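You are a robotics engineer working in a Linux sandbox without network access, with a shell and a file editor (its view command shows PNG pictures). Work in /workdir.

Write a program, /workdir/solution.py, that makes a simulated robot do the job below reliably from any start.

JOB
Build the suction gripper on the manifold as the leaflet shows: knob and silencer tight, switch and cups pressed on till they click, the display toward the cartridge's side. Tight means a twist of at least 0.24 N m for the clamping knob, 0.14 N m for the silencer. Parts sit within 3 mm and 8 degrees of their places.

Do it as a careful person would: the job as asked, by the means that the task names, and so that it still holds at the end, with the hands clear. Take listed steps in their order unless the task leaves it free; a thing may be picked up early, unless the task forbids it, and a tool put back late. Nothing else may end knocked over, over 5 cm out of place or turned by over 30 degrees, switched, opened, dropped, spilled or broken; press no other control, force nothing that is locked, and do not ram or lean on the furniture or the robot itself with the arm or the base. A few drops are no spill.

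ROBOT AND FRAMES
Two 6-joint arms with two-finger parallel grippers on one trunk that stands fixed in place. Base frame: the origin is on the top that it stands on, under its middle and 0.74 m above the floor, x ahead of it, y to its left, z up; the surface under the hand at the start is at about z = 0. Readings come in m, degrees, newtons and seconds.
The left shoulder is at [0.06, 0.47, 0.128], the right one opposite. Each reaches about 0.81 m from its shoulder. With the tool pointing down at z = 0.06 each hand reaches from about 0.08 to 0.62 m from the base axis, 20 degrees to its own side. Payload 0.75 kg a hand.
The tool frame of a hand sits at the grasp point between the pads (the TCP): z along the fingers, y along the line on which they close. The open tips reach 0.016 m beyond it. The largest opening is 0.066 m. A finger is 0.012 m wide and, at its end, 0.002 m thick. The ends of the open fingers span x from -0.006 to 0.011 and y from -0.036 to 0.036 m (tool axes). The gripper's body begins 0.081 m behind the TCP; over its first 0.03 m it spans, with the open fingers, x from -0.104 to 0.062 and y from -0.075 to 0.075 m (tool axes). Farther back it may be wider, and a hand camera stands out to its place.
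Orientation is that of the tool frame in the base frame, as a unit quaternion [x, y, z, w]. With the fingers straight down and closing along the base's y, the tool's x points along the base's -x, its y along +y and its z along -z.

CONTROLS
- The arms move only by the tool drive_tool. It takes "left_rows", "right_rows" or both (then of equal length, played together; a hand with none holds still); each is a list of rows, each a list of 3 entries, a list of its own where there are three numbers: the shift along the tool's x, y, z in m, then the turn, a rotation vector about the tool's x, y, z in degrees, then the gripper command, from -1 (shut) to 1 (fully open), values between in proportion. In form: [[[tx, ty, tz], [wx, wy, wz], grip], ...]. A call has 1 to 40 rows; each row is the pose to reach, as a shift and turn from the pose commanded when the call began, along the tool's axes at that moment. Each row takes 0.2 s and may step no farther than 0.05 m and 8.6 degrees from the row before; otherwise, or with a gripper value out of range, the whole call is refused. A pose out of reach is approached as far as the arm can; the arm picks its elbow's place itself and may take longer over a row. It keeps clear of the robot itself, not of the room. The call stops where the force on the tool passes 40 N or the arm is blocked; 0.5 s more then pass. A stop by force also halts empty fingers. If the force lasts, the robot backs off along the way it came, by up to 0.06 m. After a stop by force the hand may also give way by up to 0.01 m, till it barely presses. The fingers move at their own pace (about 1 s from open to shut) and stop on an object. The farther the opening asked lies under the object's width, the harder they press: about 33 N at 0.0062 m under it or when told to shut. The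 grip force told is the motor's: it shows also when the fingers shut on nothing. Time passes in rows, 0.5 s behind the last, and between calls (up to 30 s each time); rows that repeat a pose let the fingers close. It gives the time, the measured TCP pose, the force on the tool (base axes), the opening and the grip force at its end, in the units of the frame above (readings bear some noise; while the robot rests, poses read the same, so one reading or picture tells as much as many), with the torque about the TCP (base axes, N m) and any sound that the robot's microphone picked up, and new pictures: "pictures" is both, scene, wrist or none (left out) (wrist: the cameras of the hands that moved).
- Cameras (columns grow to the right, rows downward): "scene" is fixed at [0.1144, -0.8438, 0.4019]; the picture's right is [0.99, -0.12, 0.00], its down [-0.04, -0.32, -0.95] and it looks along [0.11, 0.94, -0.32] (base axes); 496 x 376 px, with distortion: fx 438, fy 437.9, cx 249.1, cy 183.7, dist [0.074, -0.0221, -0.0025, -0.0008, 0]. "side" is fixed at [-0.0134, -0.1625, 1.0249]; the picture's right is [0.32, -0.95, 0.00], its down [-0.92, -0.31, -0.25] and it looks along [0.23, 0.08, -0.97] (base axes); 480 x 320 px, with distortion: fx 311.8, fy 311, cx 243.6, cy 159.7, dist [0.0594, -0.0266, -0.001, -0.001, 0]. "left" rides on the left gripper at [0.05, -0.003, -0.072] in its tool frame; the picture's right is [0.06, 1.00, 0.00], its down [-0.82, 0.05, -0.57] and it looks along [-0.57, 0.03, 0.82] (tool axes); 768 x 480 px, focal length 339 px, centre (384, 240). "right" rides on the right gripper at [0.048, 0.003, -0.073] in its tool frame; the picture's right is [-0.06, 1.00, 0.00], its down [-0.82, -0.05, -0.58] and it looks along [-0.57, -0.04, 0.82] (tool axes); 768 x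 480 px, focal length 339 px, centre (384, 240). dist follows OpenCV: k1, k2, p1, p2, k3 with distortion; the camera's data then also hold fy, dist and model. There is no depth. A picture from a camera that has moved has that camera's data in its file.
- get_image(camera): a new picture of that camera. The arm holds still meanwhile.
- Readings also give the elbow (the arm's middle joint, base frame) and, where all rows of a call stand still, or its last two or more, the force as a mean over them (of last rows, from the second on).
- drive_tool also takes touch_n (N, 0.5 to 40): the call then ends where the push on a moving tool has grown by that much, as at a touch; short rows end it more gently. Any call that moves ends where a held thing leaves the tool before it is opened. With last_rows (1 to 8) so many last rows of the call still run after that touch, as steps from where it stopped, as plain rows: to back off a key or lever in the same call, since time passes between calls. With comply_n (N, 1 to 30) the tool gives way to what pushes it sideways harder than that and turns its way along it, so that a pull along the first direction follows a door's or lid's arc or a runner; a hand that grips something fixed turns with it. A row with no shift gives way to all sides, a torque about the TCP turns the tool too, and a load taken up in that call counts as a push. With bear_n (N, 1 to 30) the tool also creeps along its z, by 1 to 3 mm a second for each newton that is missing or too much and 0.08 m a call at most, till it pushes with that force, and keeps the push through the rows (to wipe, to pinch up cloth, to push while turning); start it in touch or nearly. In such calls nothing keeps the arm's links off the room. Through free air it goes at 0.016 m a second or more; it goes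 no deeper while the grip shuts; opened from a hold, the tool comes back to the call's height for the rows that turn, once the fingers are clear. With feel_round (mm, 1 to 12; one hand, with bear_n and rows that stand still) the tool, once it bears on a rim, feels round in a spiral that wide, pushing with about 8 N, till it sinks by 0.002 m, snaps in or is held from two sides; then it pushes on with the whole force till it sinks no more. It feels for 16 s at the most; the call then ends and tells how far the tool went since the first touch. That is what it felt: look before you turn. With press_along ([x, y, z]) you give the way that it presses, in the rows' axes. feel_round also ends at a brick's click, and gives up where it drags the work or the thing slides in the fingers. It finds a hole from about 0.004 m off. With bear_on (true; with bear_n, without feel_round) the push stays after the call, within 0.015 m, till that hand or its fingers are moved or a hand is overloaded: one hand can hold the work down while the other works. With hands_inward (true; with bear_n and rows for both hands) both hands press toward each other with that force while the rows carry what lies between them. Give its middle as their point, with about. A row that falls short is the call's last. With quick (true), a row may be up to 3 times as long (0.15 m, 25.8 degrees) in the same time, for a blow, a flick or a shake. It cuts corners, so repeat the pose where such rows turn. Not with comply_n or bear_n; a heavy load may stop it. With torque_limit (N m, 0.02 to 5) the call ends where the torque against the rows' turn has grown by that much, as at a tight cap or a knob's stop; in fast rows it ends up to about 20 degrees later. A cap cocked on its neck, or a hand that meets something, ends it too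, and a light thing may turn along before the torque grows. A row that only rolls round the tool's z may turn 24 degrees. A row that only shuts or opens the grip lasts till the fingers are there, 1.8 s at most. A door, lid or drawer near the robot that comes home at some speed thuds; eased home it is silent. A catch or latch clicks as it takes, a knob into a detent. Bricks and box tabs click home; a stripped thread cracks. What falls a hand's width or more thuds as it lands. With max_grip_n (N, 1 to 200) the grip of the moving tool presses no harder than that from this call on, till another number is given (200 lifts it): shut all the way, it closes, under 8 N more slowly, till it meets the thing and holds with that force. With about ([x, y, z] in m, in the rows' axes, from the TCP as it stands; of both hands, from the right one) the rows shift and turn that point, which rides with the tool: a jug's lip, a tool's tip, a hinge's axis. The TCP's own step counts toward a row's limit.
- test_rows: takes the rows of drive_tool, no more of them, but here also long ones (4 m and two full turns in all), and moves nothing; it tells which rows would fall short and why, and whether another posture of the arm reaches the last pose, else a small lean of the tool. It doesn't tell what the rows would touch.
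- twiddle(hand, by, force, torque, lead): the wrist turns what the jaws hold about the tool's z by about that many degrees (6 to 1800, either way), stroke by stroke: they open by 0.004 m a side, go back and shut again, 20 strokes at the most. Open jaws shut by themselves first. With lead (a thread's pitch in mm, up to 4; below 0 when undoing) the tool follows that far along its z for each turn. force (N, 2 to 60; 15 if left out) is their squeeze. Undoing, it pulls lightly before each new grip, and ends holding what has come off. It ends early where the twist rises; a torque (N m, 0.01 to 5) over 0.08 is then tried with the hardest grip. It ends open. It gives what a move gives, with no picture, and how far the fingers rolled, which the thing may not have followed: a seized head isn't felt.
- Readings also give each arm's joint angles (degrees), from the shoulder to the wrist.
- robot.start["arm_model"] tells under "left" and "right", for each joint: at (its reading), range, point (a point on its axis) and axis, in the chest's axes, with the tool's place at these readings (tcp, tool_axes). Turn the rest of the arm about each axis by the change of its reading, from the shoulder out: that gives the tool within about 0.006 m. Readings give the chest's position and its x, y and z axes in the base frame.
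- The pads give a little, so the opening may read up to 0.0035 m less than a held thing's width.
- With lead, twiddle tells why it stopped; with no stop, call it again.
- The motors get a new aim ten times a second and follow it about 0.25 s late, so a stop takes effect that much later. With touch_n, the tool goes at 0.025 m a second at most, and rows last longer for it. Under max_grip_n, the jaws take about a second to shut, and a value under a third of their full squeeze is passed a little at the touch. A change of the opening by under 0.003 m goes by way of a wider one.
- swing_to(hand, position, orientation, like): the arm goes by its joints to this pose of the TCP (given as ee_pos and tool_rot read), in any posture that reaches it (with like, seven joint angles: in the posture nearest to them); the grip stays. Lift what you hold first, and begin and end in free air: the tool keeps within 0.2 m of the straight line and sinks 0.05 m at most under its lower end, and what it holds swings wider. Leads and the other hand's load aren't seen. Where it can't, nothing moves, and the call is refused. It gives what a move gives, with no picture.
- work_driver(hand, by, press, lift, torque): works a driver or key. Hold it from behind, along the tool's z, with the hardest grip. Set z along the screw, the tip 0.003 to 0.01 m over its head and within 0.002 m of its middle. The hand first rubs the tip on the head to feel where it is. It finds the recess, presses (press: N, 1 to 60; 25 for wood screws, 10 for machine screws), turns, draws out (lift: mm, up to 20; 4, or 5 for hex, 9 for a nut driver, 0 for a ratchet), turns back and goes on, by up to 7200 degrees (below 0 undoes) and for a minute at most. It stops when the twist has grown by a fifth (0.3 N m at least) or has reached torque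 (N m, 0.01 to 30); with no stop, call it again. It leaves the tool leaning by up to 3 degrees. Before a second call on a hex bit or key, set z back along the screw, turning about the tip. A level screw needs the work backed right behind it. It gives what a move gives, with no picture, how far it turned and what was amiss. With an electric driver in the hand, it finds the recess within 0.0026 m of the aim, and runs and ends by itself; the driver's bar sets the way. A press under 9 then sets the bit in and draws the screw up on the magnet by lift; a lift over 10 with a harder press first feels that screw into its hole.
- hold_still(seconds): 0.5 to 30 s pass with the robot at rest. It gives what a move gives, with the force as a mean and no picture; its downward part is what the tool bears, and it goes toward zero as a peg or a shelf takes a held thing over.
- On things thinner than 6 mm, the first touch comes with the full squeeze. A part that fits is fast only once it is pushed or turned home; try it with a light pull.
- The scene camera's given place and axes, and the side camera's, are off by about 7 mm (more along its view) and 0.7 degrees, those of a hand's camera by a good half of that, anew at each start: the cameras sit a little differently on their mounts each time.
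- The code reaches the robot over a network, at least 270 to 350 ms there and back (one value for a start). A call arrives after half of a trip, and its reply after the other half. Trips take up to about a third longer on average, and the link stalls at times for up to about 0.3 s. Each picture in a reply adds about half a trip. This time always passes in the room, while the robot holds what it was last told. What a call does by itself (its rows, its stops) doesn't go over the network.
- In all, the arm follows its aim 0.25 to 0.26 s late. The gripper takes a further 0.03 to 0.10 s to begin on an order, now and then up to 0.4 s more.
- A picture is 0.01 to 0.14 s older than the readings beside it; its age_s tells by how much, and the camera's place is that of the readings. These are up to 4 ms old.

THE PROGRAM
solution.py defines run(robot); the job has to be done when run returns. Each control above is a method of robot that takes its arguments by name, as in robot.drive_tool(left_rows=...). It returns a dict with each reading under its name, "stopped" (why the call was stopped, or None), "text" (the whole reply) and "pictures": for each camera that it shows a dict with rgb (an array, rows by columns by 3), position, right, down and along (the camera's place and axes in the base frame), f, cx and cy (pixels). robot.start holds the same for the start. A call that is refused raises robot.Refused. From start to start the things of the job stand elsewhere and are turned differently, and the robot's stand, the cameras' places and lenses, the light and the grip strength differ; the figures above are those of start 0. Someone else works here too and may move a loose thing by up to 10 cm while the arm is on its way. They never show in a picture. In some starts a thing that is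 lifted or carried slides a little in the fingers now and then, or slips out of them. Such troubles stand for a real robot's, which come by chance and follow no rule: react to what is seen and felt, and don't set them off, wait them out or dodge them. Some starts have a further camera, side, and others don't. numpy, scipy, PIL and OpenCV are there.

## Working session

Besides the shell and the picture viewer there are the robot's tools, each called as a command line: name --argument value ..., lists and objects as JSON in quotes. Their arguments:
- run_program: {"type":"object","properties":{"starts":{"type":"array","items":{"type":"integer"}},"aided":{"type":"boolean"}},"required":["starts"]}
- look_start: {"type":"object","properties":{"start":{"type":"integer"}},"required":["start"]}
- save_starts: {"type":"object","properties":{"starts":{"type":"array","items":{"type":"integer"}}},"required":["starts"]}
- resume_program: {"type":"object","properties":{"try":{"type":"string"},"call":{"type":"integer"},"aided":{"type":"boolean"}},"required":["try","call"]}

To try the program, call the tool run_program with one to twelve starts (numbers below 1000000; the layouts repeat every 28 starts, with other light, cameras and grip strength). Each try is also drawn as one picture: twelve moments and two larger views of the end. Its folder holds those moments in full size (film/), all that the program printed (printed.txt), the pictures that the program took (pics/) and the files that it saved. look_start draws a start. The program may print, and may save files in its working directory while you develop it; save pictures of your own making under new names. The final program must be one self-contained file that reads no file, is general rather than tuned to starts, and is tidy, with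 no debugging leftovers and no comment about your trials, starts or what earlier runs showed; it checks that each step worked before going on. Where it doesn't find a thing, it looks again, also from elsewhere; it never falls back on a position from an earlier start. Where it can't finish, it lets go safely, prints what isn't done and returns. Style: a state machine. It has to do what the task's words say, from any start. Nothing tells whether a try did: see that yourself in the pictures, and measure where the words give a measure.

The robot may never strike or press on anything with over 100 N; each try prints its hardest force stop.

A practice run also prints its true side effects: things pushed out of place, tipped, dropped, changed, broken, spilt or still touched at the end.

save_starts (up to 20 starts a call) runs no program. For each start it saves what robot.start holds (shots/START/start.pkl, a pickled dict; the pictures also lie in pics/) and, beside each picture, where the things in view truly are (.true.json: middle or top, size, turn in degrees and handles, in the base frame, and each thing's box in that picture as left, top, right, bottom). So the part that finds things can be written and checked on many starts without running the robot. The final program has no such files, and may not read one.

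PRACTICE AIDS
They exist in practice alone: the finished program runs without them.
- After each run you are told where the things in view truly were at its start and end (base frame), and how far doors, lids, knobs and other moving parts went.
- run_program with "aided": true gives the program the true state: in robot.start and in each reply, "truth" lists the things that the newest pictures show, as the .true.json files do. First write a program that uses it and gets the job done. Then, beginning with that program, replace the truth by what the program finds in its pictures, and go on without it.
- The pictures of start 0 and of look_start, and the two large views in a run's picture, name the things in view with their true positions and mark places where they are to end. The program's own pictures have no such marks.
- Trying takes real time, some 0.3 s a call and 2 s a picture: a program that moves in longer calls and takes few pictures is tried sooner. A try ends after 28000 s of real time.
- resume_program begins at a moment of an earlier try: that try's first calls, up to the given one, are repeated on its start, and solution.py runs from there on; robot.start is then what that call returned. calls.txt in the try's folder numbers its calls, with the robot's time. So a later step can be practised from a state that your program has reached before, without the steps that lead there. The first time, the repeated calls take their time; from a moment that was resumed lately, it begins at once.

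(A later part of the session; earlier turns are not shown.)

```bash
cd /workdir && cat src/p0_head.py src/p1_geom.py src/p2_shapes.py src/p3_kin.py
```

```text
"""Builds the suction gripper on its manifold, in the order of the leaflet.

The hand cameras survey the table. Pictures of the manifold and of the fingers calibrate
both arms. A state machine then takes each part through: look, plan, pick, carry, mount,
check. Lengths are in mm, angles in degrees, and poses are 4 x 4 matrices.
"""
import functools
import itertools
import re

import cv2
import numpy as np
from scipy.spatial import ConvexHull
from scipy.spatial.transform import Rotation
# ---------------------------------------------------------------- geometry

X_AXIS, Y_AXIS, Z_AXIS = np.eye(3)


def shift(x=0.0, y=0.0, z=0.0):
    pose = np.eye(4)
    pose[:3, 3] = x, y, z
    return pose


def turn(x=0.0, y=0.0, z=0.0):
    """The rotation by a rotation vector."""
    pose = np.eye(4)
    pose[:3, :3] = cv2.Rodrigues(np.radians([x, y, z]))[0]
    return pose


def from_twist(twist):
    return shift(*twist[:3]) @ turn(*twist[3:])


def to_twist(pose):
    return np.r_[pose[:3, 3], Rotation.from_matrix(pose[:3, :3]).as_rotvec(degrees=True)]


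def turned_about(pose, point, rotation):
    """The pose after a rotation, given in base axes, about a point."""
    return shift(*point) @ turn(*rotation) @ shift(*-np.asarray(point)) @ pose


def inverse(pose):
    return np.linalg.inv(pose)


def apply(pose, points):
    return np.asarray(points, float) @ pose[:3, :3].T + pose[:3, 3]


def length(vectors):
    return np.linalg.norm(vectors, axis=-1)


def unit(vectors):
    return vectors / (length(vectors)[..., None] + 1e-12)


def bearing(vector):
    return np.degrees(np.arctan2(vector[..., 1], vector[..., 0]))


def heading(angle):
    angle = np.radians(angle)
    return np.stack([np.cos(angle), np.sin(angle), 0 * angle], -1)


def wrap(angle, period=360.0):
    return (angle + period / 2) % period - period / 2


def rotation_between(a, b):
    """The shortest rotation vector that takes direction a to direction b."""
    axis = np.cross(a, b)
    return unit(axis) * np.degrees(np.arctan2(length(axis), np.dot(a, b)))


def angle_between(a, b):
    return np.degrees(np.arctan2(length(np.cross(a, b)), np.sum(a * b, -1)))


def tool_pose(point, yaw, pitch=0.0):
    """Fingers down at a point, the camera facing along yaw, the tips swung ahead by pitch."""
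    return shift(*point) @ turn(z=yaw) @ turn(y=180 - pitch)
# ---------------------------------------------------------------- shapes

GREEN, BLUE, WHITE, YELLOW, DARK, GREY, WOOD, HIDDEN = range(8)


class Piece:
    """A convex piece of a shape, in one colour."""

    def __init__(self, corners, colour=GREY):
        self.corners = np.array(corners, float)
        self.colour = colour
        self.planes = np.unique(ConvexHull(self.corners).equations.round(5), axis=0)
        self.middle = (self.corners.min(0) + self.corners.max(0)) / 2

    def hides(self, eye, points, margin):
        """Which of the points the piece, grown by the margin, hides from the eye."""
        at_eye = self.planes[:, :3] @ eye + self.planes[:, 3] - margin
        rate = (points - eye) @ self.planes[:, :3].T + 1e-9
        cut = -at_eye / rate
        enters = np.where(rate < 0, cut, 0.0).max(1)
        leaves = np.where(rate > 0, cut, 1.0).min(1)
        return np.maximum(enters, 0.0) < np.minimum(leaves, 1.0)


def box(x, y, z, colour=GREY, pose=np.eye(4)):
    return Piece(apply(pose, list(itertools.product(x, y, z))), colour)


def cone(z0, z1, r0, r1, colour=GREY, pose=np.eye(4)):
    ring = heading(np.arange(16) * 22.5)
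    return Piece(apply(pose, np.r_[ring * r0 + Z_AXIS * z0, ring * r1 + Z_AXIS * z1]), colour)


def line_edges(a, b, step=3.0, sense=0):
    """Edge samples: rows of point, tangent and sense (1: brighter outside, -1: darker, 0: any)."""
    a, b = np.array(a, float), np.array(b, float)
    count = max(1, round(length(b - a) / step))
    share = (np.arange(count)[:, None] + 0.7) / (count + 0.4)
    return np.c_[a + (b - a) * share, np.tile(np.r_[unit(b - a), sense], (count, 1))]


def loop_edges(corners, step=3.0, sense=0):
    pairs = zip(corners, np.roll(corners, -1, 0))
    return np.concatenate([line_edges(a, b, step, sense) for a, b in pairs])


def rectangle_edges(x, y, z, step=3.0, sense=0):
    corners = [(x[0], y[0], z), (x[1], y[0], z), (x[1], y[1], z), (x[0], y[1], z)]
    return loop_edges(corners, step, sense)


def ring_edges(radius, z, step=2.0, sense=0):
    count = round(2 * np.pi * radius / step)
    angles = np.arange(count) * 360 / count
    return np.c_[heading(angles) * radius + Z_AXIS * z, heading(angles + 90), [sense] * count]


def moved_edges(pose, edges):
    return np.c_[apply(pose, edges[:, :3]), edges[:, 3:6] @ pose[:3, :3].T, edges[:, 6]]


class Shape:
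    """Convex pieces, the edges that show in pictures, and turned sections around z."""

    def __init__(self, pieces=(), edges=(), sections=()):
        self.sections = sections
        self.pieces = list(pieces) + [cone(*section) for section in sections]
        self.edges = np.concatenate([np.zeros((0, 7)), *edges])
        self.corners = np.concatenate([piece.corners for piece in self.pieces])
        self.middle = (self.corners.min(0) + self.corners.max(0)) / 2
        self.radius = length(self.corners - self.middle).max()
        self.colours = sorted({piece.colour for piece in self.pieces})

    def hides(self, eye, points, margin):
        return np.any([piece.hides(eye, points, margin) for piece in self.pieces], 0)

    def edges_from(self, eye):
        """The edges and the outlines of the turned sections that can be seen from the eye."""
        edges = [self.edges]
        for z0, z1, r0, r1, colour in self.sections:
            cosine = (r0 + (r1 - r0) * (eye[2] - z0) / (z1 - z0)) / (length(eye[:2]) + 1e-9)
            if abs(cosine) < 1 and colour != GREY:
                for sign in (1, -1):
                    out = heading(bearing(eye) + sign * np.degrees(np.arccos(cosine)))
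                    edges.append(line_edges(out * r0 + Z_AXIS * z0, out * r1 + Z_AXIS * z1, 2.5))
        edges = np.concatenate(edges)
        return edges[~self.hides(eye, edges[:, :3], -0.15)]


def manifold_shape():
    """Origin on the table under the stud; the cartridge's bore opens toward -x."""
    front = shift(x=-32) @ turn(z=-90) @ turn(x=90)
    pieces = [box((-32, 32), (-70, 70), (20, TOP), DARK), box((-50, 50), (-78, 78), (0, 9)),
              box((-10, 10), (-10, 10), (TOP, TOP + 7.7), pose=turn(z=45)),
              cone(TOP + 7.7, TOP + 19, 4.5, 4.5)]
    edges = [rectangle_edges((-32, 32), (-70, 70), TOP), ring_edges(4.5, TOP + 19, 3),
             moved_edges(turn(z=45), rectangle_edges((-10.15, 10.15), (-10.15, 10.15),
                                                     TOP + 7.7, sense=-1)),
             moved_edges(shift(y=PORT), ring_edges(5.65, TOP, sense=1)),
             moved_edges(shift(y=-PORT), ring_edges(6.65, TOP, sense=1))]
    for span in ((-66.3, -33.9), (33.9, 66.3)):
        edges.append(moved_edges(front, rectangle_edges(span, (TOP - 16.85, TOP - 7.05), 0, 3, -1)))
    return Shape(pieces, edges)


def cross_shape():
    pieces, edges = [], [rectangle_edges((-11.5, 11.5), (-11.5, 11.5), 12)]
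    for quarter in range(4):
        pose = turn(z=90 * quarter)
        pieces += [box((18, 79), (-10, 10), (0, 11.3), BLUE, pose),
                   box((11.5, 18), (-18, 18), (0, 11.3), BLUE, pose)]
        arm = [moved_edges(shift(x=HOLE), ring_edges(5.2, 11.2, sense=1))]
        for z in (0.1, 11.3):
            arm.append(line_edges((79, -7, z), (79, 7, z)))
            for sign in (1, -1):
                arm += [line_edges((20, 10 * sign, z), (76, 10 * sign, z), 4),
                        line_edges((18, 11 * sign, z), (18, 17 * sign, z))]
        edges.append(moved_edges(pose, np.concatenate(arm)))
    return Shape(pieces, edges)


def switch_shape():
    """The display faces -x."""
    x, y, z = (-13.6, 13.6), (-11.6, 11.6), (10.2, 43)
    edges = [rectangle_edges(x, y, level, 2.5) for level in z] + [ring_edges(5, 0.7)]
    edges += [line_edges((a, b, z[0]), (a, b, z[1]), 2.5) for a in x for b in y]
    return Shape([box(x, y, z, WHITE)], edges, [(0, z[0], 5, 5, YELLOW)])


def turned_shape(sections, rims):
    return Shape(edges=[ring_edges(*rim) for rim in rims], sections=sections)


def finger_shape(sign):
    """A finger in the tool frame, for an opening of zero."""
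    blade = [(8, 0, 16.2), (8, 1.8, 16.2), (-1.6, 0, 16), (-1.6, 1.8, 16), (19.5, 5.3, -38),
             (19, 26, -38), (-21, 5.3, -38), (-21, 24, -38)]
    root = itertools.product((-30, 26.5), (5.3, 28), (-39, -81))
    return Shape([Piece(np.array(list(corners)) * (1, sign, 1), DARK) for corners in (blade, root)])


TOP, PORT, HOLE, BORE = 58.0, 53.0, 68.0, 39.3
MANIFOLD = manifold_shape()
FINGERS = {sign: finger_shape(sign) for sign in (1, -1)}


# ---------------------------------------------------------------- parts


class Kind:
    """A kind of part. Its origin is the middle of the end that goes in first; z leads out.

    seats:  where such parts belong, in the manifold's frame
    depth:  how far a part travels from the first touch to its seat
    pinch:  the point that the fingers take between them
    sides:  from which headings the hand may take it, with the width there
    spins:  the turns about z that make no difference
    rests:  the tilts and rolls in which it can rest on the table, the usual one first
    lean:   the pitch of the hand against the part that suits best
    """

    def __init__(self, name, shape, seats, depth, pinch, sides, rests, spins=range(0, 360, 15),
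                 lean=10.0, force=0.0, torque=0.0, clicks=False):
        self.name, self.shape, self.seats, self.depth = name, shape, seats, depth
        self.force, self.torque, self.clicks = force, torque, clicks
        self.pinch = np.array(pinch, float)
        self.spins = np.array([turn(z=spin) for spin in spins])
        self.is_round = len(spins) > 4
        self.rests = [self.resting(*rest) for rest in rests]
        self.lies = np.array([turn(z=yaw) @ rest for rest in self.rests[:4]
                              for yaw in range(0, 360, 15)
                              if abs(rest[2, 2]) < 0.9 or yaw < min(180, 360 / len(spins))])
        grasps = [(yaw, pitch, inset, width) for yaw, width in sides.items()
                  for pitch in np.arange(-180, 180, 7.5) for inset in (8, 4)]
        middle = shift(x=0 if torque else -2, z=-16)
        self.grasps = np.array([tool_pose(pinch, yaw, pitch) @ middle @ shift(z=inset)
                                for yaw, pitch, inset, _ in grasps])
        yaws, self.pitches, insets, self.widths = np.array(grasps).T
        self.grasp_costs = (8 - insets) / 8
        self.mount_costs = ((self.pitches - lean) / 25) ** 2 + (yaws != 0) * 0.5
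        if torque:
            self.mount_costs = np.select([self.pitches == 0, self.pitches == 7.5], [0, 8], np.inf)

    def resting(self, tilt, roll=0.0):
        pose = turn(y=tilt) @ turn(z=roll) @ shift(*-self.shape.middle)
        return shift(z=-apply(pose, self.shape.corners)[:, 2].min()) @ pose


HOLES = [shift(*heading(angle) * HOLE + Z_AXIS * (TOP + 12)) for angle in (45, -45, 135, -135)]
CARTRIDGE = Kind(
    "cartridge",
    turned_shape([(0, 1.6, 6.2, 8.1, YELLOW), (1.6, 50, 8.1, 8.1, YELLOW),
                  (50, 74.4, 11, 11, DARK), (74.4, 76, 11, 9.5, DARK)],
                 [(6.2, 0), (11, 50), (9.5, 76)]),
    [shift(18, 0, BORE) @ turn(y=-90)], depth=50, pinch=(0, 0, 63), sides={0: 22},
    rests=[(86.6,), (180,)], lean=-65, force=12)
CROSS = Kind(
    "cross plate", cross_shape(), [shift(z=TOP) @ turn(z=45)], depth=8, pinch=(30, 0, 7.5),
    sides={0: 20}, rests=[(0,)], spins=range(0, 360, 90), lean=15)
KNOB = Kind(
    "knob",
    turned_shape([(0, 1.8, 14.1, 14.1, GREY), (1.8, 15, 10, 10, DARK), (15, 28, 17.6, 17.6, DARK)],
                 [(14.1, 1.8), (17.6, 15), (17.2, 28), (5.3, 28)]),
    [shift(z=TOP + 12)], depth=7, pinch=(0, 0, 16), sides={0: 36},
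    rests=[(0,), (85,), (180,)], torque=0.24)
SILENCER = Kind(
    "silencer",
    turned_shape([(0, 8, 5.6, 5.6, DARK), (8, 16, 12, 12, DARK), (16, 63.5, 12.5, 12.5, WHITE),
                  (63.5, 66, 12.5, 10, WHITE)],
                 [(5.6, 0.5), (12, 8), (12.5, 16), (12.5, 63.5), (10, 66)]),
    [shift(0, -PORT, TOP - 8)], depth=8, pinch=(0, 0, 46), sides={0: 25},
    rests=[(0,), (90,), (180,)], torque=0.14)
SWITCH = Kind(
    "switch", switch_shape(), [shift(0, PORT, TOP - 9)], depth=9, pinch=(0, 0, 27),
    sides={0: 24, 90: 28, 180: 24, 270: 28}, spins=[0],
    rests=[(0,), (90,), (90, 90), (180,), (90, 180), (90, 270)], force=22, clicks=True)
PLUNGER = Kind(
    "plunger",
    turned_shape([(0, 11.6, 4.9, 4.9, YELLOW), (11.6, 15.7, 8.5, 8.5, YELLOW),
                  (15.7, 36.5, 6.9, 6.9, GREY), (36.5, 40.2, 6.9, 6.9, YELLOW),
                  (40.2, 47.2, 3.9, 3.9, YELLOW), (47.2, 48.5, 3.9, 2.8, YELLOW)],
                 [(4.9, 0.7), (8.5, 11.6), (8.5, 15.7), (6.9, 36.5), (6.9, 40.2), (3.9, 47.2),
                  (2.8, 48.5)]),
    [hole @ shift(z=-12) for hole in HOLES], depth=11, pinch=(0, 0, 33), sides={0: 14},
    rests=[(0,), (93,)], force=8)
CUP = Kind(
    "cup",
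    turned_shape([(0, 9.8, 7.9, 7.9, GREEN), (9.8, 12.8, 7.9, 14.6, GREEN),
                  (12.8, 15.3, 14.6, 14.6, GREEN), (15.3, 20, 14.6, 9, GREEN),
                  (20, 25.3, 9, 17, GREEN)], [(7.9, 0), (14.6, 12.8), (17, 25.3)]),
    [hole @ shift(z=29) for hole in HOLES], depth=9, pinch=(0, 0, 19), sides={0: 33},
    rests=[(0,), (79,), (180,)], force=22, clicks=True)
KINDS = [CARTRIDGE, CROSS, KNOB, SILENCER, SWITCH, PLUNGER, CUP]
# ---------------------------------------------------------------- arm kinematics

MIRROR = {"left": -1.0, "right": 1.0}
UPPER_ARM, FOREARM, HAND, KINK = 305.9, 300.0, 199.7, 11.23
OPEN, CLEAR, STEADY_ELBOW = 66.0, 190.0, 33.0
JOINT_LOW = np.array([-170, -95, 24, -100, 12, -165])
JOINT_HIGH = np.array([170, 67, 165, 100, 121, 165])


class Kinematics:
    """An arm's chain, and the calibration that leads from its readings to where it truly is.

    The calibration holds six joint offsets, the give of four joints under gravity, and the
    twist of the camera on its mount.
    """

    EXPECTED = np.r_[np.zeros(6), 0.06, 0.06, 0.5, 0.35, np.zeros(6)]
    SPREAD = np.r_[1, 1, 1, 3, 3, 3, 0.04, 0.08, 0.3, 0.2, 5, 4, 6, 0.35, 0.35, 0.35]

    def __init__(self, side, shoulder):
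        self.sign, self.shoulder = MIRROR[side], shoulder
        self.calibration = self.EXPECTED.copy()

    def chain(self, joints):
        """A point on each joint's axis, the axes, and the tool's pose."""
        sign = self.sign
        waist = turn(z=sign * joints[0])
        fore = waist @ turn(y=joints[1] + joints[2])
        rolled = fore @ turn(z=sign * joints[3])
        tool = rolled @ turn(y=joints[4]) @ turn(z=sign * joints[5])
        elbow = self.shoulder + (waist @ turn(y=joints[1] + KINK))[:3, 2] * UPPER_ARM
        wrist = elbow + fore[:3, 2] * FOREARM
        tool[:3, 3] = wrist + tool[:3, 2] * HAND
        axes = [sign * Z_AXIS, waist[:3, 1], waist[:3, 1], sign * fore[:3, 2], rolled[:3, 1],
                sign * tool[:3, 2]]
        return np.array([self.shoulder] * 2 + [elbow] + [wrist] * 3), np.array(axes), tool

    def forward(self, joints):
        return self.chain(joints)[2]

    def levers(self, joints, point):
        """How far a point of the tool moves for a degree of each joint."""
        points, axes, tool = self.chain(joints)
        return np.radians(np.cross(axes, apply(tool, point) - points))

    def solve(self, poses):
        """Joint angles for one pose or a stack of them; beyond reach the arm is straight."""
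        wrist = poses[..., :3, 3] - poses[..., :3, 2] * HAND - self.shoulder
        span = length(wrist)
        cosine = (span ** 2 - UPPER_ARM ** 2 - FOREARM ** 2) / (2 * UPPER_ARM * FOREARM)
        bend = np.arccos(np.clip(cosine, -1, 1))
        upper = np.arccos(wrist[..., 2] / span) - np.arctan2(
            FOREARM * np.sin(bend), UPPER_ARM + FOREARM * np.cos(bend))
        azimuth, slope = bearing(wrist), (upper + bend)[..., None]
        along = heading(azimuth) * np.sin(slope) + Z_AXIS * np.cos(slope)
        across = heading(azimuth + 90)
        local = np.stack([np.cross(across, along), across, along], -2) @ poses[..., :3, :3]
        return np.stack([
            self.sign * azimuth, np.degrees(upper) - KINK, np.degrees(bend) + KINK,
            self.sign * bearing(local[..., 2]),
            np.degrees(np.arccos(np.clip(local[..., 2, 2], -1, 1))),
            self.sign * np.degrees(np.arctan2(local[..., 2, 1], -local[..., 2, 0]))], -1)

    def gravity(self, joints):
        """The torque of the links' weight about each joint, in N m."""
        points, axes, tool = self.chain(joints)
        shoulder, elbow, wrist = points[1:4]
        links = [(0.79, 0.32 * shoulder + 0.68 * elbow, 2), (0.73, 0.37 * elbow + 0.63 * wrist, 3),
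                 (0.72, wrist + tool[:3, 2] * 100 - tool[:3, 0] * 7, 6)]
        torque = np.zeros(6)
        for mass, centre, count in links:
            lever = (centre - points[:count]) * mass * 0.00981
            torque[:count] += lever[:, 0] * axes[:count, 1] - lever[:, 1] * axes[:count, 0]
        return torque

    def error(self, joints):
        """By how much the true joint angles exceed their readings."""
        return self.calibration[:6] + np.r_[0, self.calibration[6:10], 0] * self.gravity(joints)

    def correction(self, joints):
        """What takes a pose read on the hand to the true one."""
        return self.forward(joints + self.error(joints)) @ inverse(self.forward(joints))

    def readings_for(self, pose):
        joints = self.solve(pose)
        return joints - self.error(joints - self.calibration[:6])

    def margin(self, poses):
        """How far the joint nearest to its limit is from it; below zero, out of reach."""
        joints = self.solve(poses) - self.calibration[:6] * (1, 1, 0, 1, 1, 1)
        wrist = poses[..., :2, 3] - poses[..., :2, 2] * HAND - self.shoulder[:2]
        return np.minimum(np.minimum(joints - JOINT_LOW, JOINT_HIGH - joints).min(-1),
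                          (length(wrist) - 130) / 4)

    def within_reach(self, pose):
        """The pose, its tool leaned outward about the TCP as little as a steady arm needs."""
        axis = -heading(bearing(pose[:3, 3] - self.shoulder) + 90)
        leans = Rotation.from_rotvec(np.arange(0, 70, 0.25)[:, None] * axis, degrees=True)
        poses = np.tile(pose, (len(leans), 1, 1))
        poses[:, :3, :3] = leans.as_matrix() @ pose[:3, :3]
        joints = self.solve(poses)
        return poses[np.argmax((joints[:, 2] >= STEADY_ELBOW)
                               & (joints[:, 4] - self.calibration[4] <= JOINT_HIGH[4]))]

    def sweep(self, start, end, arc):
        """Poses from start to end, straight or (arc 1) round the shoulder, the roll in range."""
        ends = np.array([start, end])
        offsets = ends[:, :3, 3] - self.shoulder
        azimuths, radii = bearing(offsets), length(offsets[:, :2])
        rolls = self.solve(ends)[:, 5]
        directions = np.array([turn(z=-a)[:3, :3] @ e[:3, 2] for a, e in zip(azimuths, ends)])
        count = int(max(length(offsets[1] - offsets[0]) / 20, abs(rolls[1] - rolls[0]) / 10,
                        angle_between(*directions) / 5)) + 1
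        poses = []
        for share in np.arange(1, count) / count:
            mix = np.array([1 - share, share])
            offset = mix @ offsets
            offset[:2] += arc * (heading(mix @ azimuths)[:2] * (mix @ radii) - offset[:2])
            pose = (shift(*(self.shoulder + offset)) @ turn(z=bearing(offset))
                    @ turn(*rotation_between(-Z_AXIS, mix @ directions)) @ turn(y=180))
            pose = self.within_reach(pose)
            poses.append(pose @ turn(z=self.sign * (mix @ rolls - self.solve(pose)[5])))
        return poses + [end]
```

```bash
cd /workdir && cat src/p5_arm.py
```

```text
# ---------------------------------------------------------------- arm motion


class Setback(Exception):
    """A step did not work out."""


class Arm:
    """Drives one arm. The true pose comes from the readings; commands allow for soft joints.

    A joint sags under its load and sticks within a band of friction. For each joint, pull
    tells where in that band its command lies, from -1 to 1.
    """

    SOFTNESS = np.array([0.14, 0.155, 0.12, 0.6, 0.55, 0.6])
    STEERING = ([4], [0], [2], [0, 4], [2, 4], [0, 2], [0, 2, 4], [1], [0, 1], [1, 4], [0, 1, 4],
                [0, 1, 2])

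    def __init__(self, robot, side):
        self.robot, self.side = robot, side
        shoulder = np.add(robot.start["arm_model"][side]["point"][1], robot.start["chest position"])
        self.kinematics = Kinematics(side, np.round(shoulder * 1000))
        self.mount, self.wood, self.heard = None, None, ""
        self.read(robot.start)
        self.gap = self.opening
        self.guess_command()

    def read(self, reply):
        side = self.side
        self.heard += reply["text"]
        self.read_pose = shift(*np.array(reply[side + "_ee_pos"]) * 1000)
        self.read_pose[:3, :3] = Rotation.from_quat(reply[side + "_tool_rot"]).as_matrix()
        self.opening = reply[side + "_opening"] * 1000
        self.force = np.array(reply[side + "_wrist_force"])  #dbg
        self.twist = -np.dot(reply[side + "_wrist_torque"], self.read_pose[:3, 2])
        joints = np.delete(reply[side + "_joint angles"], 2)
        rows = self.kinematics.levers(joints, np.zeros(3))
        miss = self.read_pose[:3, 3] - self.kinematics.forward(joints)[:3, 3]
        self.joints = joints + np.linalg.solve(rows @ rows.T + 10 * np.eye(6), rows @ miss)
        self.pose = self.kinematics.correction(self.joints) @ self.read_pose

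    def friction(self, joints):
        """Each joint's sag, and half the width of its band of friction."""
        load = self.kinematics.gravity(joints)
        return self.SOFTNESS * load, np.array([0.15, 0.15, 0.1, 0.17, 0.24, 0.2]) + 0.092 * abs(load)

    def drive(self, commands, **options):
        """Sends commands, given as joint angles, as the rows of one call."""
        rows, back = [], inverse(self.kinematics.forward(self.command))
        for command in commands:
            twist = to_twist(back @ self.kinematics.forward(command))
            rows.append([(twist[:3] / 1000).tolist(), twist[3:].tolist(),
                         float(np.clip(2 * self.gap / OPEN - 1, -1, 1))])
        reply = self.robot.drive_tool(**{self.side + "_rows": rows}, **options)
        self.read(reply)
        moved = np.any(np.array(commands) != self.command)
        for command in commands:
            band = self.friction(command)[1]
            self.pull = np.clip(self.pull + wrap(command - self.command) / band, -1, 1)
            self.command = command
        note('drive', side=self.side, command=self.command, known=self.command_known, pose=self.pose, joints=self.joints, pull=self.pull)  #dbg
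        if reply["stopped"] or "out of reach" in reply["text"]:
            self.guess_command()
            if moved:
                raise Setback(f"the {self.side} arm stopped short")
        return reply

    def guess_command(self):
        """After the robot has changed its aim by itself, takes it to be where the tool is."""
        self.command = self.kinematics.solve(self.read_pose) - self.friction(self.joints)[0]
        self.pull, self.command_known = np.zeros(6), False

    def set_command(self):
        """In free air, gives the arm an absolute aim, from which later rows count."""
        command = self.commands_for([self.kinematics.within_reach(self.pose)])[0]
        pose = self.kinematics.forward(command)
        self.read(self.robot.swing_to(
            hand=self.side, position=(pose[:3, 3] / 1000).tolist(),
            orientation=Rotation.from_matrix(pose[:3, :3]).as_quat().tolist(),
            like=np.insert(self.joints, 2, 0).tolist()))
        self.command, self.command_known = command, True

    def commands_for(self, poses):
        """The commands that make the tool truly pass through the given poses."""
        last, pull, commands = self.joints, self.pull, []
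        for pose in poses:
            joints = self.kinematics.readings_for(pose)
            sag, band = self.friction(joints)
            pull = np.clip(pull + (joints - last) / 0.08, -1, 1)
            commands.append(joints - sag + pull * band)
            last = joints
        return commands

    def follow(self, poses, pace=40.0):
        """Moves the tool through true poses, by at most pace mm a row, easing in and out."""
        keys = [self.kinematics.forward(key) for key in [self.command, *self.commands_for(poses)]]
        steps = [to_twist(inverse(a) @ b) for a, b in zip(keys, keys[1:])]
        spans = [max(length(step[:3]) / pace, length(step[3:]) / 8, 1e-6) for step in steps]
        marks = np.r_[0, np.cumsum(spans)]
        speeds = np.r_[0.5, np.ones(int(marks[-1])), 0.4, 0.1]
        rows = []
        for mark in np.cumsum(speeds) / speeds.sum() * marks[-1]:
            index = min(np.searchsorted(marks, mark) - 1, len(steps) - 1)
            share = (mark - marks[index]) / spans[index]
            rows.append(self.kinematics.solve(keys[index] @ from_twist(steps[index] * share)))
        for first in range(0, len(rows), 21):
            self.drive(rows[first:first + 21])

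    def line(self, start, end):
        """Poses along a straight line, with the tool set as at its end wherever the arm can."""
        count = int(length(end[:3, 3] - start) / 15) + 1
        offsets = np.linspace(start - end[:3, 3], 0, count + 1)[1:]
        return [self.kinematics.within_reach(shift(*offset) @ end) for offset in offsets]

    def glide(self, pose, pace=15.0):
        self.follow(self.line(self.pose[:3, 3], pose), pace)

    def travel(self, pose):
        """Goes up, across at a height that clears everything, and down to the pose."""
        def raised(low):
            return shift(z=max(0, CLEAR - low[2, 3])) @ low

        way = self.line(self.pose[:3, 3], raised(self.pose))
        if not self.command_known:
            self.follow(way, 25)
            self.set_command()
            way = [self.kinematics.within_reach(self.pose)]
        way += self.kinematics.sweep(way[-1], self.kinematics.within_reach(raised(pose)), 1)
        self.follow(way + self.line(way[-1][:3, 3], pose))

    def step_for(self, move, point):
        """The change of the waist's, shoulder's and wrist's commands that moves a tool point."""
        chosen, step = [0, 1, 4], np.zeros(6)
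        levers = self.kinematics.levers(self.joints, point)
        step[chosen] = np.linalg.solve(levers[chosen].T, move)
        slack = (np.sign(step) - self.pull) * self.friction(self.joints)[1]
        return np.where(abs(step) * length(levers) > 0.7, step + slack, 0)

    def steer(self, point, target, tolerance, tries=10):
        """Brings a point of the tool to a target, within a tolerance along each base axis.

        It moves the fewest and smoothest joints that will do, and notes by how much each one's
        command has to lead for it to move either way. That lead is capped, so a hand that has
        met something does not go on to press hard.
        """
        sag, band = self.friction(self.joints)
        lead, most = self.command - self.joints, 1.7 * band + 0.25
        idle = np.clip(-sag, lead - band, lead + band)
        leads = lead + (np.array([[-1], [1]]) - self.pull) * band * 0.62
        for attempt in range(tries):
            miss = target - apply(self.pose, point)
            scale = np.multiply(tolerance, 1 + 0.12 * attempt)
            say('  steer', miss, self.pull[:5])  #dbg
            if length(miss / scale) < 1:
                break
            levers = self.kinematics.levers(self.joints, point) / scale
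            for chosen in self.STEERING:
                step = np.linalg.lstsq(levers[chosen].T, miss / scale)[0]
                if length(miss / scale - step @ levers[chosen]) < 0.65 and abs(step).max() < 1.3:
                    break
            before, command, ways = self.joints, self.command.copy(), np.sign(step)
            used = (step > 0).astype(int), chosen
            command[chosen] = before[chosen] + leads[used] + step * min(0.85, 8 / length(miss))
            self.ramp(command - self.command, 1)
            stuck = (self.joints - before)[chosen] * ways < 0.04
            self.pull[chosen] = np.where(stuck, self.pull[chosen], ways)
            leads[used] = (self.command - self.joints)[chosen] + stuck * ways * band[chosen] * 0.12
            leads = np.clip(leads, idle - most, idle + most)
        return target - apply(self.pose, point)

    def relax(self, force=np.zeros(3)):
        """Aims the joints at the middle of their friction, so a shaken hand stays in its place."""
        command = self.joints - self.friction(self.joints)[0] + self.strain_for(force, np.zeros(3))
        self.ramp(command - self.command, 2)
        self.pull = np.zeros(6)

    def strain_for(self, force, point):
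        """The change of the commands that makes a point of the tool push with a force."""
        torque = np.degrees(self.kinematics.levers(self.joints, point) @ force) / 1000
        return torque * (self.SOFTNESS + np.r_[0, self.kinematics.calibration[6:10], 0])

    def ramp(self, change, rows):
        self.drive([self.command + change * share for share in np.linspace(0, 1, rows + 1)[1:]])

    @property
    def rolled(self):
        return self.kinematics.sign * self.command[5]

    def roll(self, angle, step, **options):
        """Rolls the wrist clockwise by an angle; tells whether the call was stopped."""
        rows = [[[0, 0, 0], [0, 0, float(part)], float(2 * self.gap / OPEN - 1)]
                for part in np.linspace(0, angle, int(abs(angle) / step) + 2)[1:]]
        reply = self.robot.drive_tool(**{self.side + "_rows": rows}, **options)
        self.read(reply)
        self.command = np.r_[self.command[:5], self.command[5] + self.kinematics.sign * angle]
        if reply["stopped"]:
            self.guess_command()
        say('  roll', angle, self.kinematics.sign * self.joints[5], self.pose[:3, 3], 'T', self.twist, 'F', self.force, self.opening)  #dbg
        return bool(reply["stopped"])

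    def grip(self, gap, **options):
        self.gap = gap
        self.drive([self.command] * 2, **options)

    def look(self):
        return View(self, self.drive([self.command], pictures="wrist")["pictures"][self.side])
```

```bash
cd /workdir && cat src/p4_view.py; cat dev/rp.py
```

```text
# ---------------------------------------------------------------- pictures


def disc(radius):
    return cv2.getStructuringElement(cv2.MORPH_ELLIPSE, (2 * round(radius) + 1,) * 2)


def peaks(scores, least, spacing):
    """The cells of the local maxima, the highest first."""
    cells = np.argwhere((scores >= cv2.dilate(scores, disc(spacing))) & (scores > least))
    return cells[np.argsort(-scores[tuple(cells.T)])]


def fill_hull(image, pixels, value):
    hull = cv2.convexHull(np.ascontiguousarray(np.clip(pixels, -9999, 9999) * 8, np.int32))
    return cv2.fillConvexPoly(image, hull, value, shift=3)


class View:
    """A picture from a hand's camera, placed by that arm's calibration."""

    def __init__(self, arm, picture):
        self.arm, self.rgb = arm, np.ascontiguousarray(picture["rgb"])
        self.joints, self.opening = arm.joints.copy(), arm.opening
        self.focal = picture["f"]
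        self.centre = np.array([picture["cx"], picture["cy"]]) - 0.5
        axes = np.array([picture[key] for key in ("right", "down", "along")]).T
        self.read_camera = shift(*np.array(picture["position"]) * 1000)
        self.read_camera[:3, :3] = Rotation.from_matrix(axes).as_matrix()
        if arm.mount is None:
            arm.mount = inverse(arm.read_pose) @ self.read_camera
        self.smooth = cv2.GaussianBlur(self.rgb, (0, 0), 0.6)
        self.place()

    def place(self):
        """Works out the camera's and the fingers' poses from the present calibration."""
        kinematics = self.arm.kinematics
        nominal = kinematics.correction(self.joints) @ self.read_camera
        self.camera = nominal @ from_twist(kinematics.calibration[10:])
        self.eye = self.camera[:3, 3]
        self.tool = nominal @ inverse(self.arm.mount)
        self.fingers = [(shape, self.tool @ shift(y=sign * self.opening / 2))
                        for sign, shape in FINGERS.items()]
        self.clear = self.outline(self.fingers, 5) == 0

    def colours(self):
        """Each pixel's colour class, judged by how it differs from the table's wood."""
        ratio = (cv2.GaussianBlur(self.smooth, (0, 0), 0.6) + np.float32(12)) / (self.arm.wood + 12)
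        red, green, blue = cv2.split(np.log(ratio))
        cool, yellow = blue - red, 1.25 * green - blue > 0.16
        wood = (cool - 0.22 * green < 0.12) & (green > -1.3) & ~yellow & self.clear
        sums = cv2.resize(np.dstack([green * wood, wood]), (48, 30), interpolation=cv2.INTER_AREA)
        sums = cv2.GaussianBlur(sums, (0, 0), 3)
        light = green - cv2.resize(sums[..., 0] / (sums[..., 1] + 0.002), green.shape[::-1])
        rules = [(~self.clear, HIDDEN),
                 ((green > red + 0.2) & (green > blue) & (light > -1.8), GREEN), (wood, WOOD),
                 (light < -1.2, DARK), (cool + 0.3 * green > 0.52, BLUE), (yellow, YELLOW),
                 (cool - 0.5 * light < 0.36, WHITE),
                 ((light < -0.55) & (light + 2.8 * cool < 0.65), DARK)]
        return np.select(*zip(*rules), GREY).astype(np.uint8)

    def outline(self, things, border=0):
        """A mask of the pixels that some shapes at their poses cover."""
        mask = np.zeros(self.rgb.shape[:2], np.uint8)
        for shape, pose in things:
            for piece in shape.pieces:
                fill_hull(mask, self.project(apply(pose, piece.corners)), 1)
        return cv2.dilate(mask, np.ones((2 * border + 1,) * 2, np.uint8))

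    def project(self, points):
        local = (points - self.eye) @ self.camera[:3, :3]
        return local[..., :2] / np.maximum(local[..., 2:], 4.0) * self.focal + self.centre

    def in_frame(self, pixels, border=3):
        size = np.array(self.rgb.shape[1::-1])
        return np.all((pixels >= border) & (pixels < size - 1 - border), -1)

    def sees(self, points, others=(), margin=1.0):
        """Which points are in the picture and hidden neither by a finger nor by other things."""
        seen = self.in_frame(self.project(points))
        for shape, pose in [*self.fingers, *others]:
            back = inverse(pose)
            seen &= ~shape.hides(apply(back, self.eye), apply(back, points), margin)
        return seen

    def sample(self, image, points, interpolation=cv2.INTER_LINEAR, outside=0):
        pixels = self.project(points).astype(np.float32)
        return cv2.remap(image, pixels, None, interpolation, borderValue=outside)

    def find_edges(self, edges, reach):
        """For each model edge the nearest strong step across it: pixel, normal and weight."""
        pixels = self.project(edges[:, :3])
        along = unit(self.project(edges[:, :3] + 0.1 * edges[:, 3:6]) - pixels)
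        normals = np.c_[-along[:, 1], along[:, 0]]
        offsets = np.arange(-reach - 1, reach + 1.01, 0.5)
        line = pixels[:, None] + normals[:, None] * offsets[:, None]
        profile = np.mean([cv2.remap(self.smooth, (line + along[:, None] * side).astype(np.float32),
                                     None, cv2.INTER_LINEAR, borderMode=cv2.BORDER_REPLICATE)
                           for side in (-1.5, -0.5, 0.5, 1.5)], 0)
        step = profile[:, 2:] - profile[:, :-2]
        size = np.where(edges[:, 6:] * step.sum(2) < 0, 0, length(step))
        before, here, after = size[:, :-2], size[:, 1:-1], size[:, 2:]
        nearness = np.exp(-0.5 * (offsets[2:-2] / reach) ** 2)
        score = np.where((here >= after) & (here > before), np.sqrt(here) * nearness, 0)
        best = np.arange(len(edges)), score.argmax(1)
        curve = np.minimum(before[best] - 2 * here[best] + after[best], -1e-6)
        found = offsets[2:-2][best[1]] + np.clip((before[best] - after[best]) / curve / 4, -1, 1)
        weights = np.clip((here[best] - 2.5) / 8, 0, 1) * (score[best] > 0)
        return pixels + normals * found[:, None], normals, weights


class Chart:
    """A view's colours, cast from the camera onto a square of a plane, in cells."""

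    def __init__(self, view, plane, cell, points, border, others):
        self.plane, self.cell, self.eye = plane, cell, view.eye
        self.back = inverse(plane)
        self.half = int(min(abs(self.cast(points)).max(), 150) + 5 / cell)
        size = self.half + border
        rows, columns = np.mgrid[-size:size + 1, -size:size + 1] * cell
        ground = apply(plane, np.dstack([columns, rows, 0 * rows]))
        self.colours = view.sample(view.colours, ground, cv2.INTER_NEAREST, HIDDEN)
        covered = np.zeros((WOOD, *rows.shape), np.uint8)
        for shape, pose in others:
            for piece in shape.pieces:
                fill_hull(covered[piece.colour], self.cast(apply(pose, piece.corners)) + size, 1)
        for mask, agreement in zip(covered, Match.AGREEMENT):
            self.colours[cv2.dilate(mask, disc(2.5 / cell)) * agreement[self.colours] > 0] = HIDDEN

    def cast(self, points):
        eye, points = apply(self.back, self.eye), apply(self.back, points)
        stretch = eye[2] / np.maximum(eye[2] - points[:, 2:], 10)
        return (eye + (points - eye) * stretch)[:, :2] / self.cell

    def draw(self, shape, pose):
        """The colours that a shape at a pose would show."""
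        drawing = np.full((2 * self.half + 1,) * 2, HIDDEN, np.uint8)
        eye = apply(inverse(pose), self.eye)
        for piece in sorted(shape.pieces, key=lambda piece: -length(piece.middle - eye)):
            fill_hull(drawing, self.cast(apply(pose, piece.corners)) + self.half, piece.colour)
        return drawing


class Match:
    """Finds which of some poses, slid along a plane, best fits the colours in some views.

    Merit nears 1 for a shape that shows all over in its colours, which end at its outline.
    """

    # Rows: the colour of a piece. Columns: the colour class that is seen there.
    AGREEMENT = np.float32([[10, -5, -7, -5, 0, -9, -10, -1], [-5, 10, -7, -5, -2, -4, -10, -1],
                            [-5, -5, 10, -5, -3, 3, -8, -1], [-5, -5, -3, 10, -5, -9, -6, -1],
                            [-5, -5, -5, -5, 10, 4, -10, -1], [-5, -5, 8, 0, 4, 4, -2, -1]]) / 10

    def __init__(self, views, shape, poses, reach, others=(), normal=Z_AXIS):
        plane = shift(*apply(poses[0], shape.middle)) @ turn(*rotation_between(Z_AXIS, normal))
        cell = max(shape.radius / 45, length(views[0].eye - plane[:3, 3]) / 300, reach / 14)
        border, slop = int(reach / cell), disc(2 / cell)
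        points = np.concatenate([apply(pose, shape.corners) for pose in poses])
        charts = [Chart(view, plane, cell, points, border, others) for view in views]
        scores = np.array([self.scores(chart, shape, poses) for chart in charts])
        total = 0.3 * scores[0] + sum(np.array([cv2.dilate(s, slop) for s in row]) for row in scores)
        index, row, column = np.unravel_index(total.argmax(), total.shape)
        self.pose = shift(*plane[:3, :2] @ (column - border, row - border) * cell) @ poses[index]
        near = np.zeros(total.shape[1:], np.uint8)
        near[row, column] = 1
        worth, area = sum(
            self.rate(chart, shape, poses[index], np.where(cv2.dilate(near, slop), score, -np.inf))
            for chart, score in zip(charts, scores[:, index]))
        self.merit = worth / area

    def scores(self, chart, shape, poses):
        agreement = np.ascontiguousarray(self.AGREEMENT[shape.colours].T[chart.colours])
        drawings = [chart.draw(shape, pose)[..., None] == shape.colours for pose in poses]
        return [cv2.matchTemplate(agreement, np.float32(one), cv2.TM_CCORR) for one in drawings]

    def rate(self, chart, shape, pose, scores):
        """The best score less the colour that spills over the outline, and the area seen."""
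        inside = np.uint8(chart.draw(shape, pose) != HIDDEN)
        row, column = np.unravel_index(scores.argmax(), scores.shape)
        colours = chart.colours[row:row + len(inside), column:column + len(inside)]
        outer, inner = (cv2.dilate(inside, disc(width / chart.cell)) for width in (5, 2))
        area = np.sum(inside * np.where(colours == HIDDEN, 0.15, 1))
        spill = self.AGREEMENT[shape.colours[0], colours[outer > inner]] > 0
        return np.array([scores.max() - max(spill.sum(), 0.8 * area * spill.mean()), area])


class Fit:
    """Fits a shape's pose to the edges in some views.

    The pose may vary along and about the axes of a frame; spread tells by about how much.
    Quality is the share of the visible model edges that were found where they belong.
    """

    NOISE = 0.8

    def __init__(self, views, shape, pose, frame, spread, others=(), reaches=(6, 4, 3, 2.5)):
        self.pose, self.quality, self.count = pose, 0.0, 0
        self.twist, self.information = np.zeros(6), np.zeros((6, 6))
        self.frame, self.rest = frame, inverse(frame) @ pose
        self.stiffness = np.diag(1 / np.square(spread))
        for reach in reaches:
            matches = [self.match(view, shape, others, reach) for view in views]
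            matches = [match for match in matches if match]
            self.count = sum(len(match[1]) for match in matches)
            if self.count < 8:
                self.quality = 0.0
                break
            for _ in range(3):
                self.improve(matches, max(0.7, reach / 3))

    def match(self, view, shape, others, reach):
        local = shape.edges_from(apply(inverse(self.pose), view.eye))
        edges = moved_edges(self.pose, local)
        seen = view.sees(edges[:, :3], others)
        return seen.any() and (view, local[seen, :3], *view.find_edges(edges[seen], reach))

    def improve(self, matches, tolerance):
        rows, misses, weights = [], [], []
        pivot, axes = apply(self.frame, self.twist[:3]), self.frame[:3, :3]
        for view, local, found, normals, weight in matches:
            points = apply(self.pose, local)
            pixels = view.project(points)
            depth = (points - view.eye) @ view.camera[:3, 2:3]
            slope = np.c_[normals * view.focal, -np.sum(normals * (pixels - view.centre), 1)]
            slope = slope @ view.camera[:3, :3].T / depth
            rows.append(np.c_[slope @ axes, np.radians(np.cross(points - pivot, slope) @ axes)])
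            misses.append(np.sum((pixels - found) * normals, 1))
            weights.append(weight)
        rows, misses, weights = map(np.concatenate, (rows, misses, weights))
        self.quality = float(np.mean(weights * (np.abs(misses) < 1)))
        weights = weights / (1 + (misses / tolerance) ** 2) ** 2 / self.NOISE ** 2
        self.information = rows.T @ (rows * weights[:, None])
        self.twist -= np.linalg.solve(self.information + self.stiffness,
                                      rows.T @ (weights * misses) + self.stiffness @ self.twist)
        self.pose = self.frame @ from_twist(self.twist) @ self.rest

    def whitening(self, floor):
        """The matrix that scales a miss of the pose by how well the pictures fix it."""
        covariance = inverse(self.information + 1e-4 * np.eye(6)) + np.diag(np.square(floor))
        return np.linalg.cholesky(inverse(covariance)).T


def fit_fingers(view):
    """Fits the outline of both fingers, which tells where the camera sits on the hand."""
    lines = [((8, 0.1, 16.2), (-1.6, 0, 16), 1.2), ((-1.6, 0, 16), (-18, 4.5, -29.8), 2.5),
             ((14.95, 16.75, -18.3), (8, 1.85, 16.2), 2.0)]
    edges = []
    for sign, (*ends, step) in itertools.product((1, -1), lines):
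        ends = (np.array(ends) + Y_AXIS * view.opening / 2) * (1, sign, 1)
        edges.append(line_edges(*ends[::sign], step, sense=1))
    view.fingers = []
    fit = Fit([view], Shape([box((0, 1), (0, 1), (90, 91))], edges), view.tool, view.tool,
              (4, 4, 4, 0.4, 0.4, 0.4), reaches=(30, 30, 20, 10, 5, 3, 2))
    view.place()
    return fit


def fit_held(view, kind, pose):
    """Fits a part in the fingers, in which it may have slid or tilted from the given pose."""
    frame = view.tool @ shift(*apply(inverse(view.tool) @ pose, kind.pinch))
    normal, reaches = unit(view.eye - frame[:3, 3]), (8, 5, 3, 2)

    def matched(tilt, slide):
        guess = shift(z=-slide) @ frame @ turn(y=tilt) @ inverse(frame) @ pose
        return Match([view], kind.shape, [guess], 6, normal=normal).pose

    def rating(fit):
        change = to_twist(inverse(frame) @ fit.pose @ inverse(pose) @ frame)
        return fit.quality - length(change[:3]) / 80 - length(change[3:]) / 150

    best = max((Fit([view], kind.shape, start, frame, (1.5, 0.7, 1, 0.6, 0.6, 1.5), (), reaches)
                for start in (pose, matched(0, 0))), key=rating)
    if best.quality > 0.78:
        return best
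    slid = max((Fit([view], kind.shape, matched(*way), frame, (2, 1, 2, 1, 2, 1.5), (), reaches)
                for way in itertools.product(range(-15, 16, 5), (0, 4, 8))), key=rating)
    return slid if rating(slid) > max(rating(best) + 0.03, 0.4) else best


def spot_manifold(view):
    """Looks for two black ports with the bright boss between them; gives a Fit or None."""
    cell = 2.0
    ground = (60, -400, TOP) + np.dstack([*np.mgrid[:290, :400] * cell, np.zeros((290, 400))])
    grey = np.log(view.sample(view.smooth, ground).mean(2, np.float32) + 25)
    clear = view.sample(view.clear.astype(np.uint8), ground, cv2.INTER_NEAREST)
    grey = cv2.GaussianBlur(grey, (0, 0), 1.2)
    holes = cv2.morphologyEx(grey, cv2.MORPH_BLACKHAT, disc(5)) * clear
    brightest = cv2.dilate(cv2.blur(grey, (3, 3)), disc(4))
    plain = np.array(list(itertools.product((-58, -38, -24, 24, 38, 58), (-20, 20)))) / (2 * PORT)
    guesses = []
    for a, b in itertools.combinations(peaks(cv2.blur(holes, (3, 3)), 0.12, 4)[:200], 2):
        span, middle = b - a, (a + b) // 2
        scale = 2 * PORT / cell / np.hypot(*span)
        if 0.8 < scale < 1.25:
            cells = (middle + plain @ [span, (-span[1], span[0])]).astype(int)
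            face = grey[tuple(np.clip(cells, 0, np.array(grey.shape) - 1).T)]
            level = np.median(face)
            contrast = min(level - max(grey[tuple(a)], grey[tuple(b)]),
                           brightest[tuple(middle)] - level)
            top = view.eye + (ground[tuple(middle)] - view.eye) * scale
            guesses.append((contrast / (np.median(np.abs(face - level)) + 0.05),
                            shift(*top - Z_AXIS * TOP) @ turn(z=wrap(bearing(span) - 90, 180))))
    fits = [fit_manifold(view, pose, reaches=(8, 8, 6, 4, 3, 2.5))
            for _, pose in sorted(guesses, key=lambda guess: -guess[0])[:4]]
    fits = [fit for fit in fits if fit.quality > 0.62 and fit.count > 130 and fit.pose[2, 2] > 0.97]
    return max(fits, key=lambda fit: fit.quality, default=None)


def fit_manifold(view, pose, others=(), reaches=(10, 6, 4, 3, 2.5)):
    return Fit([view], MANIFOLD, pose, pose @ shift(z=TOP), (20, 20, 20, 5, 5, 5), others, reaches)


class Calibration:
    """Finds the manifold's place and both arms' calibrations from all sightings together."""

    def __init__(self, arms):
        self.arms, self.place = arms, None
        self.sightings, self.mounts = [], {}

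    @property
    def manifold(self):
        return shift(*self.place[:2]) @ turn(z=self.place[2])

    def add_fingers(self, view, fit):
        seen = inverse(view.camera) @ fit.pose
        self.mounts[view.arm] = seen, fit.whitening((0.2, 0.1, 0.2, 0.1, 0.1, 0.1))

    def add_manifold(self, view, fit):
        if self.place is None:
            self.place = np.r_[fit.pose[:2, 3], bearing(fit.pose[:3, 0])]
        seen = inverse(view.camera) @ fit.pose @ shift(z=TOP)
        whitening = fit.whitening((0.3, 0.3, 0.3, 0.1, 0.1, 0.1))
        self.sightings.append((view.arm, view.joints, view.read_camera, seen, whitening))

    def columns(self, arm):
        first = 3 + 16 * self.arms.index(arm)
        return slice(first, first + 16)

    def equations(self):
        """Yields, for each sighting, its scaled miss and how that changes with the unknowns."""
        def effect(frame, points, axes):
            moves = np.radians(np.cross(axes, frame[:3, 3] - points))
            return np.c_[moves @ frame[:3, :3], axes @ frame[:3, :3]].T

        def mount_effect(frame, camera):
            slides = np.r_[frame[:3, :3].T @ camera[:3, :3], np.zeros((3, 3))]
            return np.c_[slides, effect(frame, camera[:3, 3], camera[:3, :3].T)]

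        for arm, (seen, whitening) in self.mounts.items():
            camera = arm.mount @ from_twist(arm.kinematics.calibration[10:])
            rows = np.zeros((6, 35))
            rows[:, self.columns(arm)][:, 10:] = mount_effect(np.eye(4), camera)
            yield whitening @ to_twist(camera @ seen), whitening @ rows
        for arm, joints, read_camera, seen, whitening in self.sightings:
            kinematics, top = arm.kinematics, self.manifold @ shift(z=TOP)
            camera = (kinematics.correction(joints) @ read_camera
                      @ from_twist(kinematics.calibration[10:]))
            by_joint = effect(top, *kinematics.chain(joints + kinematics.error(joints))[:2])
            rows = np.zeros((6, 35))
            rows[:2, :2], rows[5, 2] = -top[:2, :2].T, -1
            rows[:, self.columns(arm)] = np.c_[
                by_joint, (by_joint * kinematics.gravity(joints))[:, 1:5],
                mount_effect(top, camera)]
            yield whitening @ to_twist(inverse(top) @ camera @ seen), whitening @ rows

    def solve(self):
        stiffness = np.r_[[1e-6] * 3, np.tile(Kinematics.SPREAD ** -2.0, 2)]
        for tolerance in (1000, 30, 8, 4, 4):
            offsets = [arm.kinematics.calibration - Kinematics.EXPECTED for arm in self.arms]
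            normal, slope = np.diag(stiffness), stiffness * np.concatenate([np.zeros(3), *offsets])
            for miss, rows in self.equations():
                weight = 1 / (1 + (length(miss) / tolerance) ** 2)
                normal += weight * rows.T @ rows
                slope += weight * rows.T @ miss
            step = np.linalg.solve(normal, -slope)
            if self.place is not None:
                self.place += step[:3]
            for arm in self.arms:
                arm.kinematics.calibration += step[self.columns(arm)]
"""offline replay helpers"""
from common import *
import sol as S
from sol import *
class FakeRobot:
    def __init__(s,st): s.start=st
def views_of(run):
    L=log(run); st=L[0][3]; arms={s:Arm(FakeRobot(st),s) for s in MIRROR}; V=[]
    for n,name,kw,r in L[1:]:
        if 'left_ee_pos' in r:
            for a in arms.values(): a.read(r)
        for c,p in r['pictures'].items():
            if c in arms:
                rgb(p); v=View(arms[c],p); v.n=n; V.append(v)
    return L,arms,V
def notes(run):
    import os
    if not os.path.exists(run): run=sorted(glob.glob(f'/workdir/runs/{run}*'))[-1]
    f=open(run+'/notes.pkl','rb'); out=[]
    while True:
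        try: out.append(pickle.load(f))
        except Exception: break
    return out
def load(run):
    L,arms,V=views_of(run); N=notes(run); tags={n:kw['tag'] for n,k,kw in N if k=='view'}
    c=[kw for n,k,kw in N if k=='cal'][-1]
    for a,x,m in zip(arms.values(),c['cal'],c['mount']): a.kinematics.calibration=x.copy(); a.mount=m
    for v in V: v.place(); v.tag=tags.get(v.n)
    return L,arms,V,shift(*c['place'][:2])@turn(z=c['place'][2])
def things(L,word,n=0):
    for i in list(range(n,-1,-1)):
        if L[i][3].get('truth'): return [t for t in L[i][3]['truth'] if word in t['name'] and ('holder' in word or 'holder' not in t['name'])]
def upright(v,c,size,px,up=Z_AXIS):
    "virtual camera looking at c with 'up' up; size in mm at c"
    d=unit(c-v.eye); r=unit(np.cross(d,up)); u=np.cross(r,d); g=(np.arange(px)-(px-1)/2)*size/px
    P=c+r*g[None,:,None]-u*g[:,None,None]
    im=v.sample(v.rgb,P,cv2.INTER_CUBIC)
    def proj(X):
        ray=X-v.eye; q=v.eye+ray*(length(c-v.eye)/(ray@d))[...,None]-c
        return np.stack([q@r,-q@u],-1)*px/size+(px-1)/2
    return im,proj
def dots(im,P,col=(255,0,0)):
    for p in P.reshape(-1,2):
        x,y=int(round(p[0])),int(round(p[1]))
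        if 0<=x<im.shape[1] and 0<=y<im.shape[0]: im[y,x]=col
def label(im,t): cv2.putText(im,t,(3,13),0,0.42,(255,0,0),1); return im
def sheet(run,ns,size=None,px=380,cols=4,name='a.png'):
    "pictures of calls ns with the noted fits drawn in"
    L,arms,V,M=load(run); N=notes(run); ims=[]; SH={k.name:k.shape for k in KINDS}; SH['manifold']=MANIFOLD
    for v in V:
        if v.n not in ns: continue
        T=[t for n,k,kw in N if n==v.n and k=='view' for t in kw.get('things',[])]
        x0,y0,w,h=size or (0,0,768,480); z=px/w; im=cv2.resize(v.rgb[y0:y0+h,x0:x0+w],None,fx=z,fy=z,interpolation=cv2.INTER_CUBIC if z>1 else cv2.INTER_AREA)
        for (nm,pose),col in zip(T,[(255,0,0),(0,255,255)]*20):
            e=SH[nm].edges_from(apply(inverse(pose),v.eye)); P=apply(pose,e[:,:3]); P=(v.project(P[v.sees(P)])-(x0,y0)+.5)*z-.5
            for d in ((0,0),(1,0),(0,1),(1,1)): dots(im,P+d-.5,col)
        ims.append(label(im,str(v.n)))
    if name: save(name,grid(ims,cols))
    return ims
PAL=np.array([(0,200,0),(40,100,255),(255,255,255),(255,240,0),(0,0,0),(110,110,130),(190,150,110),(120,0,120)],np.uint8)
_load=load
import functools
@functools.lru_cache(2)
def load(run):
    L,arms,V,M=_load(run)
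    for a in arms.values(): a.wood=table_colour([v for v in V[:40] if v.arm is a and v.tag in('survey','calib')])
    return L,arms,V,M
def colours(run,ns,size=None,px=380):
    x0,y0,w,h=size or (0,0,768,480)
    return [cv2.resize(PAL[v.colours][y0:y0+h,x0:x0+w],None,fx=px/w,fy=px/w,interpolation=cv2.INTER_AREA) for v in load(run)[2] if v.n in ns]
def job_at(run,n):
    st=[kw for m,k,kw in notes(run) if k=='state' and m<=n][-1]; return thaw(st['job'])
```

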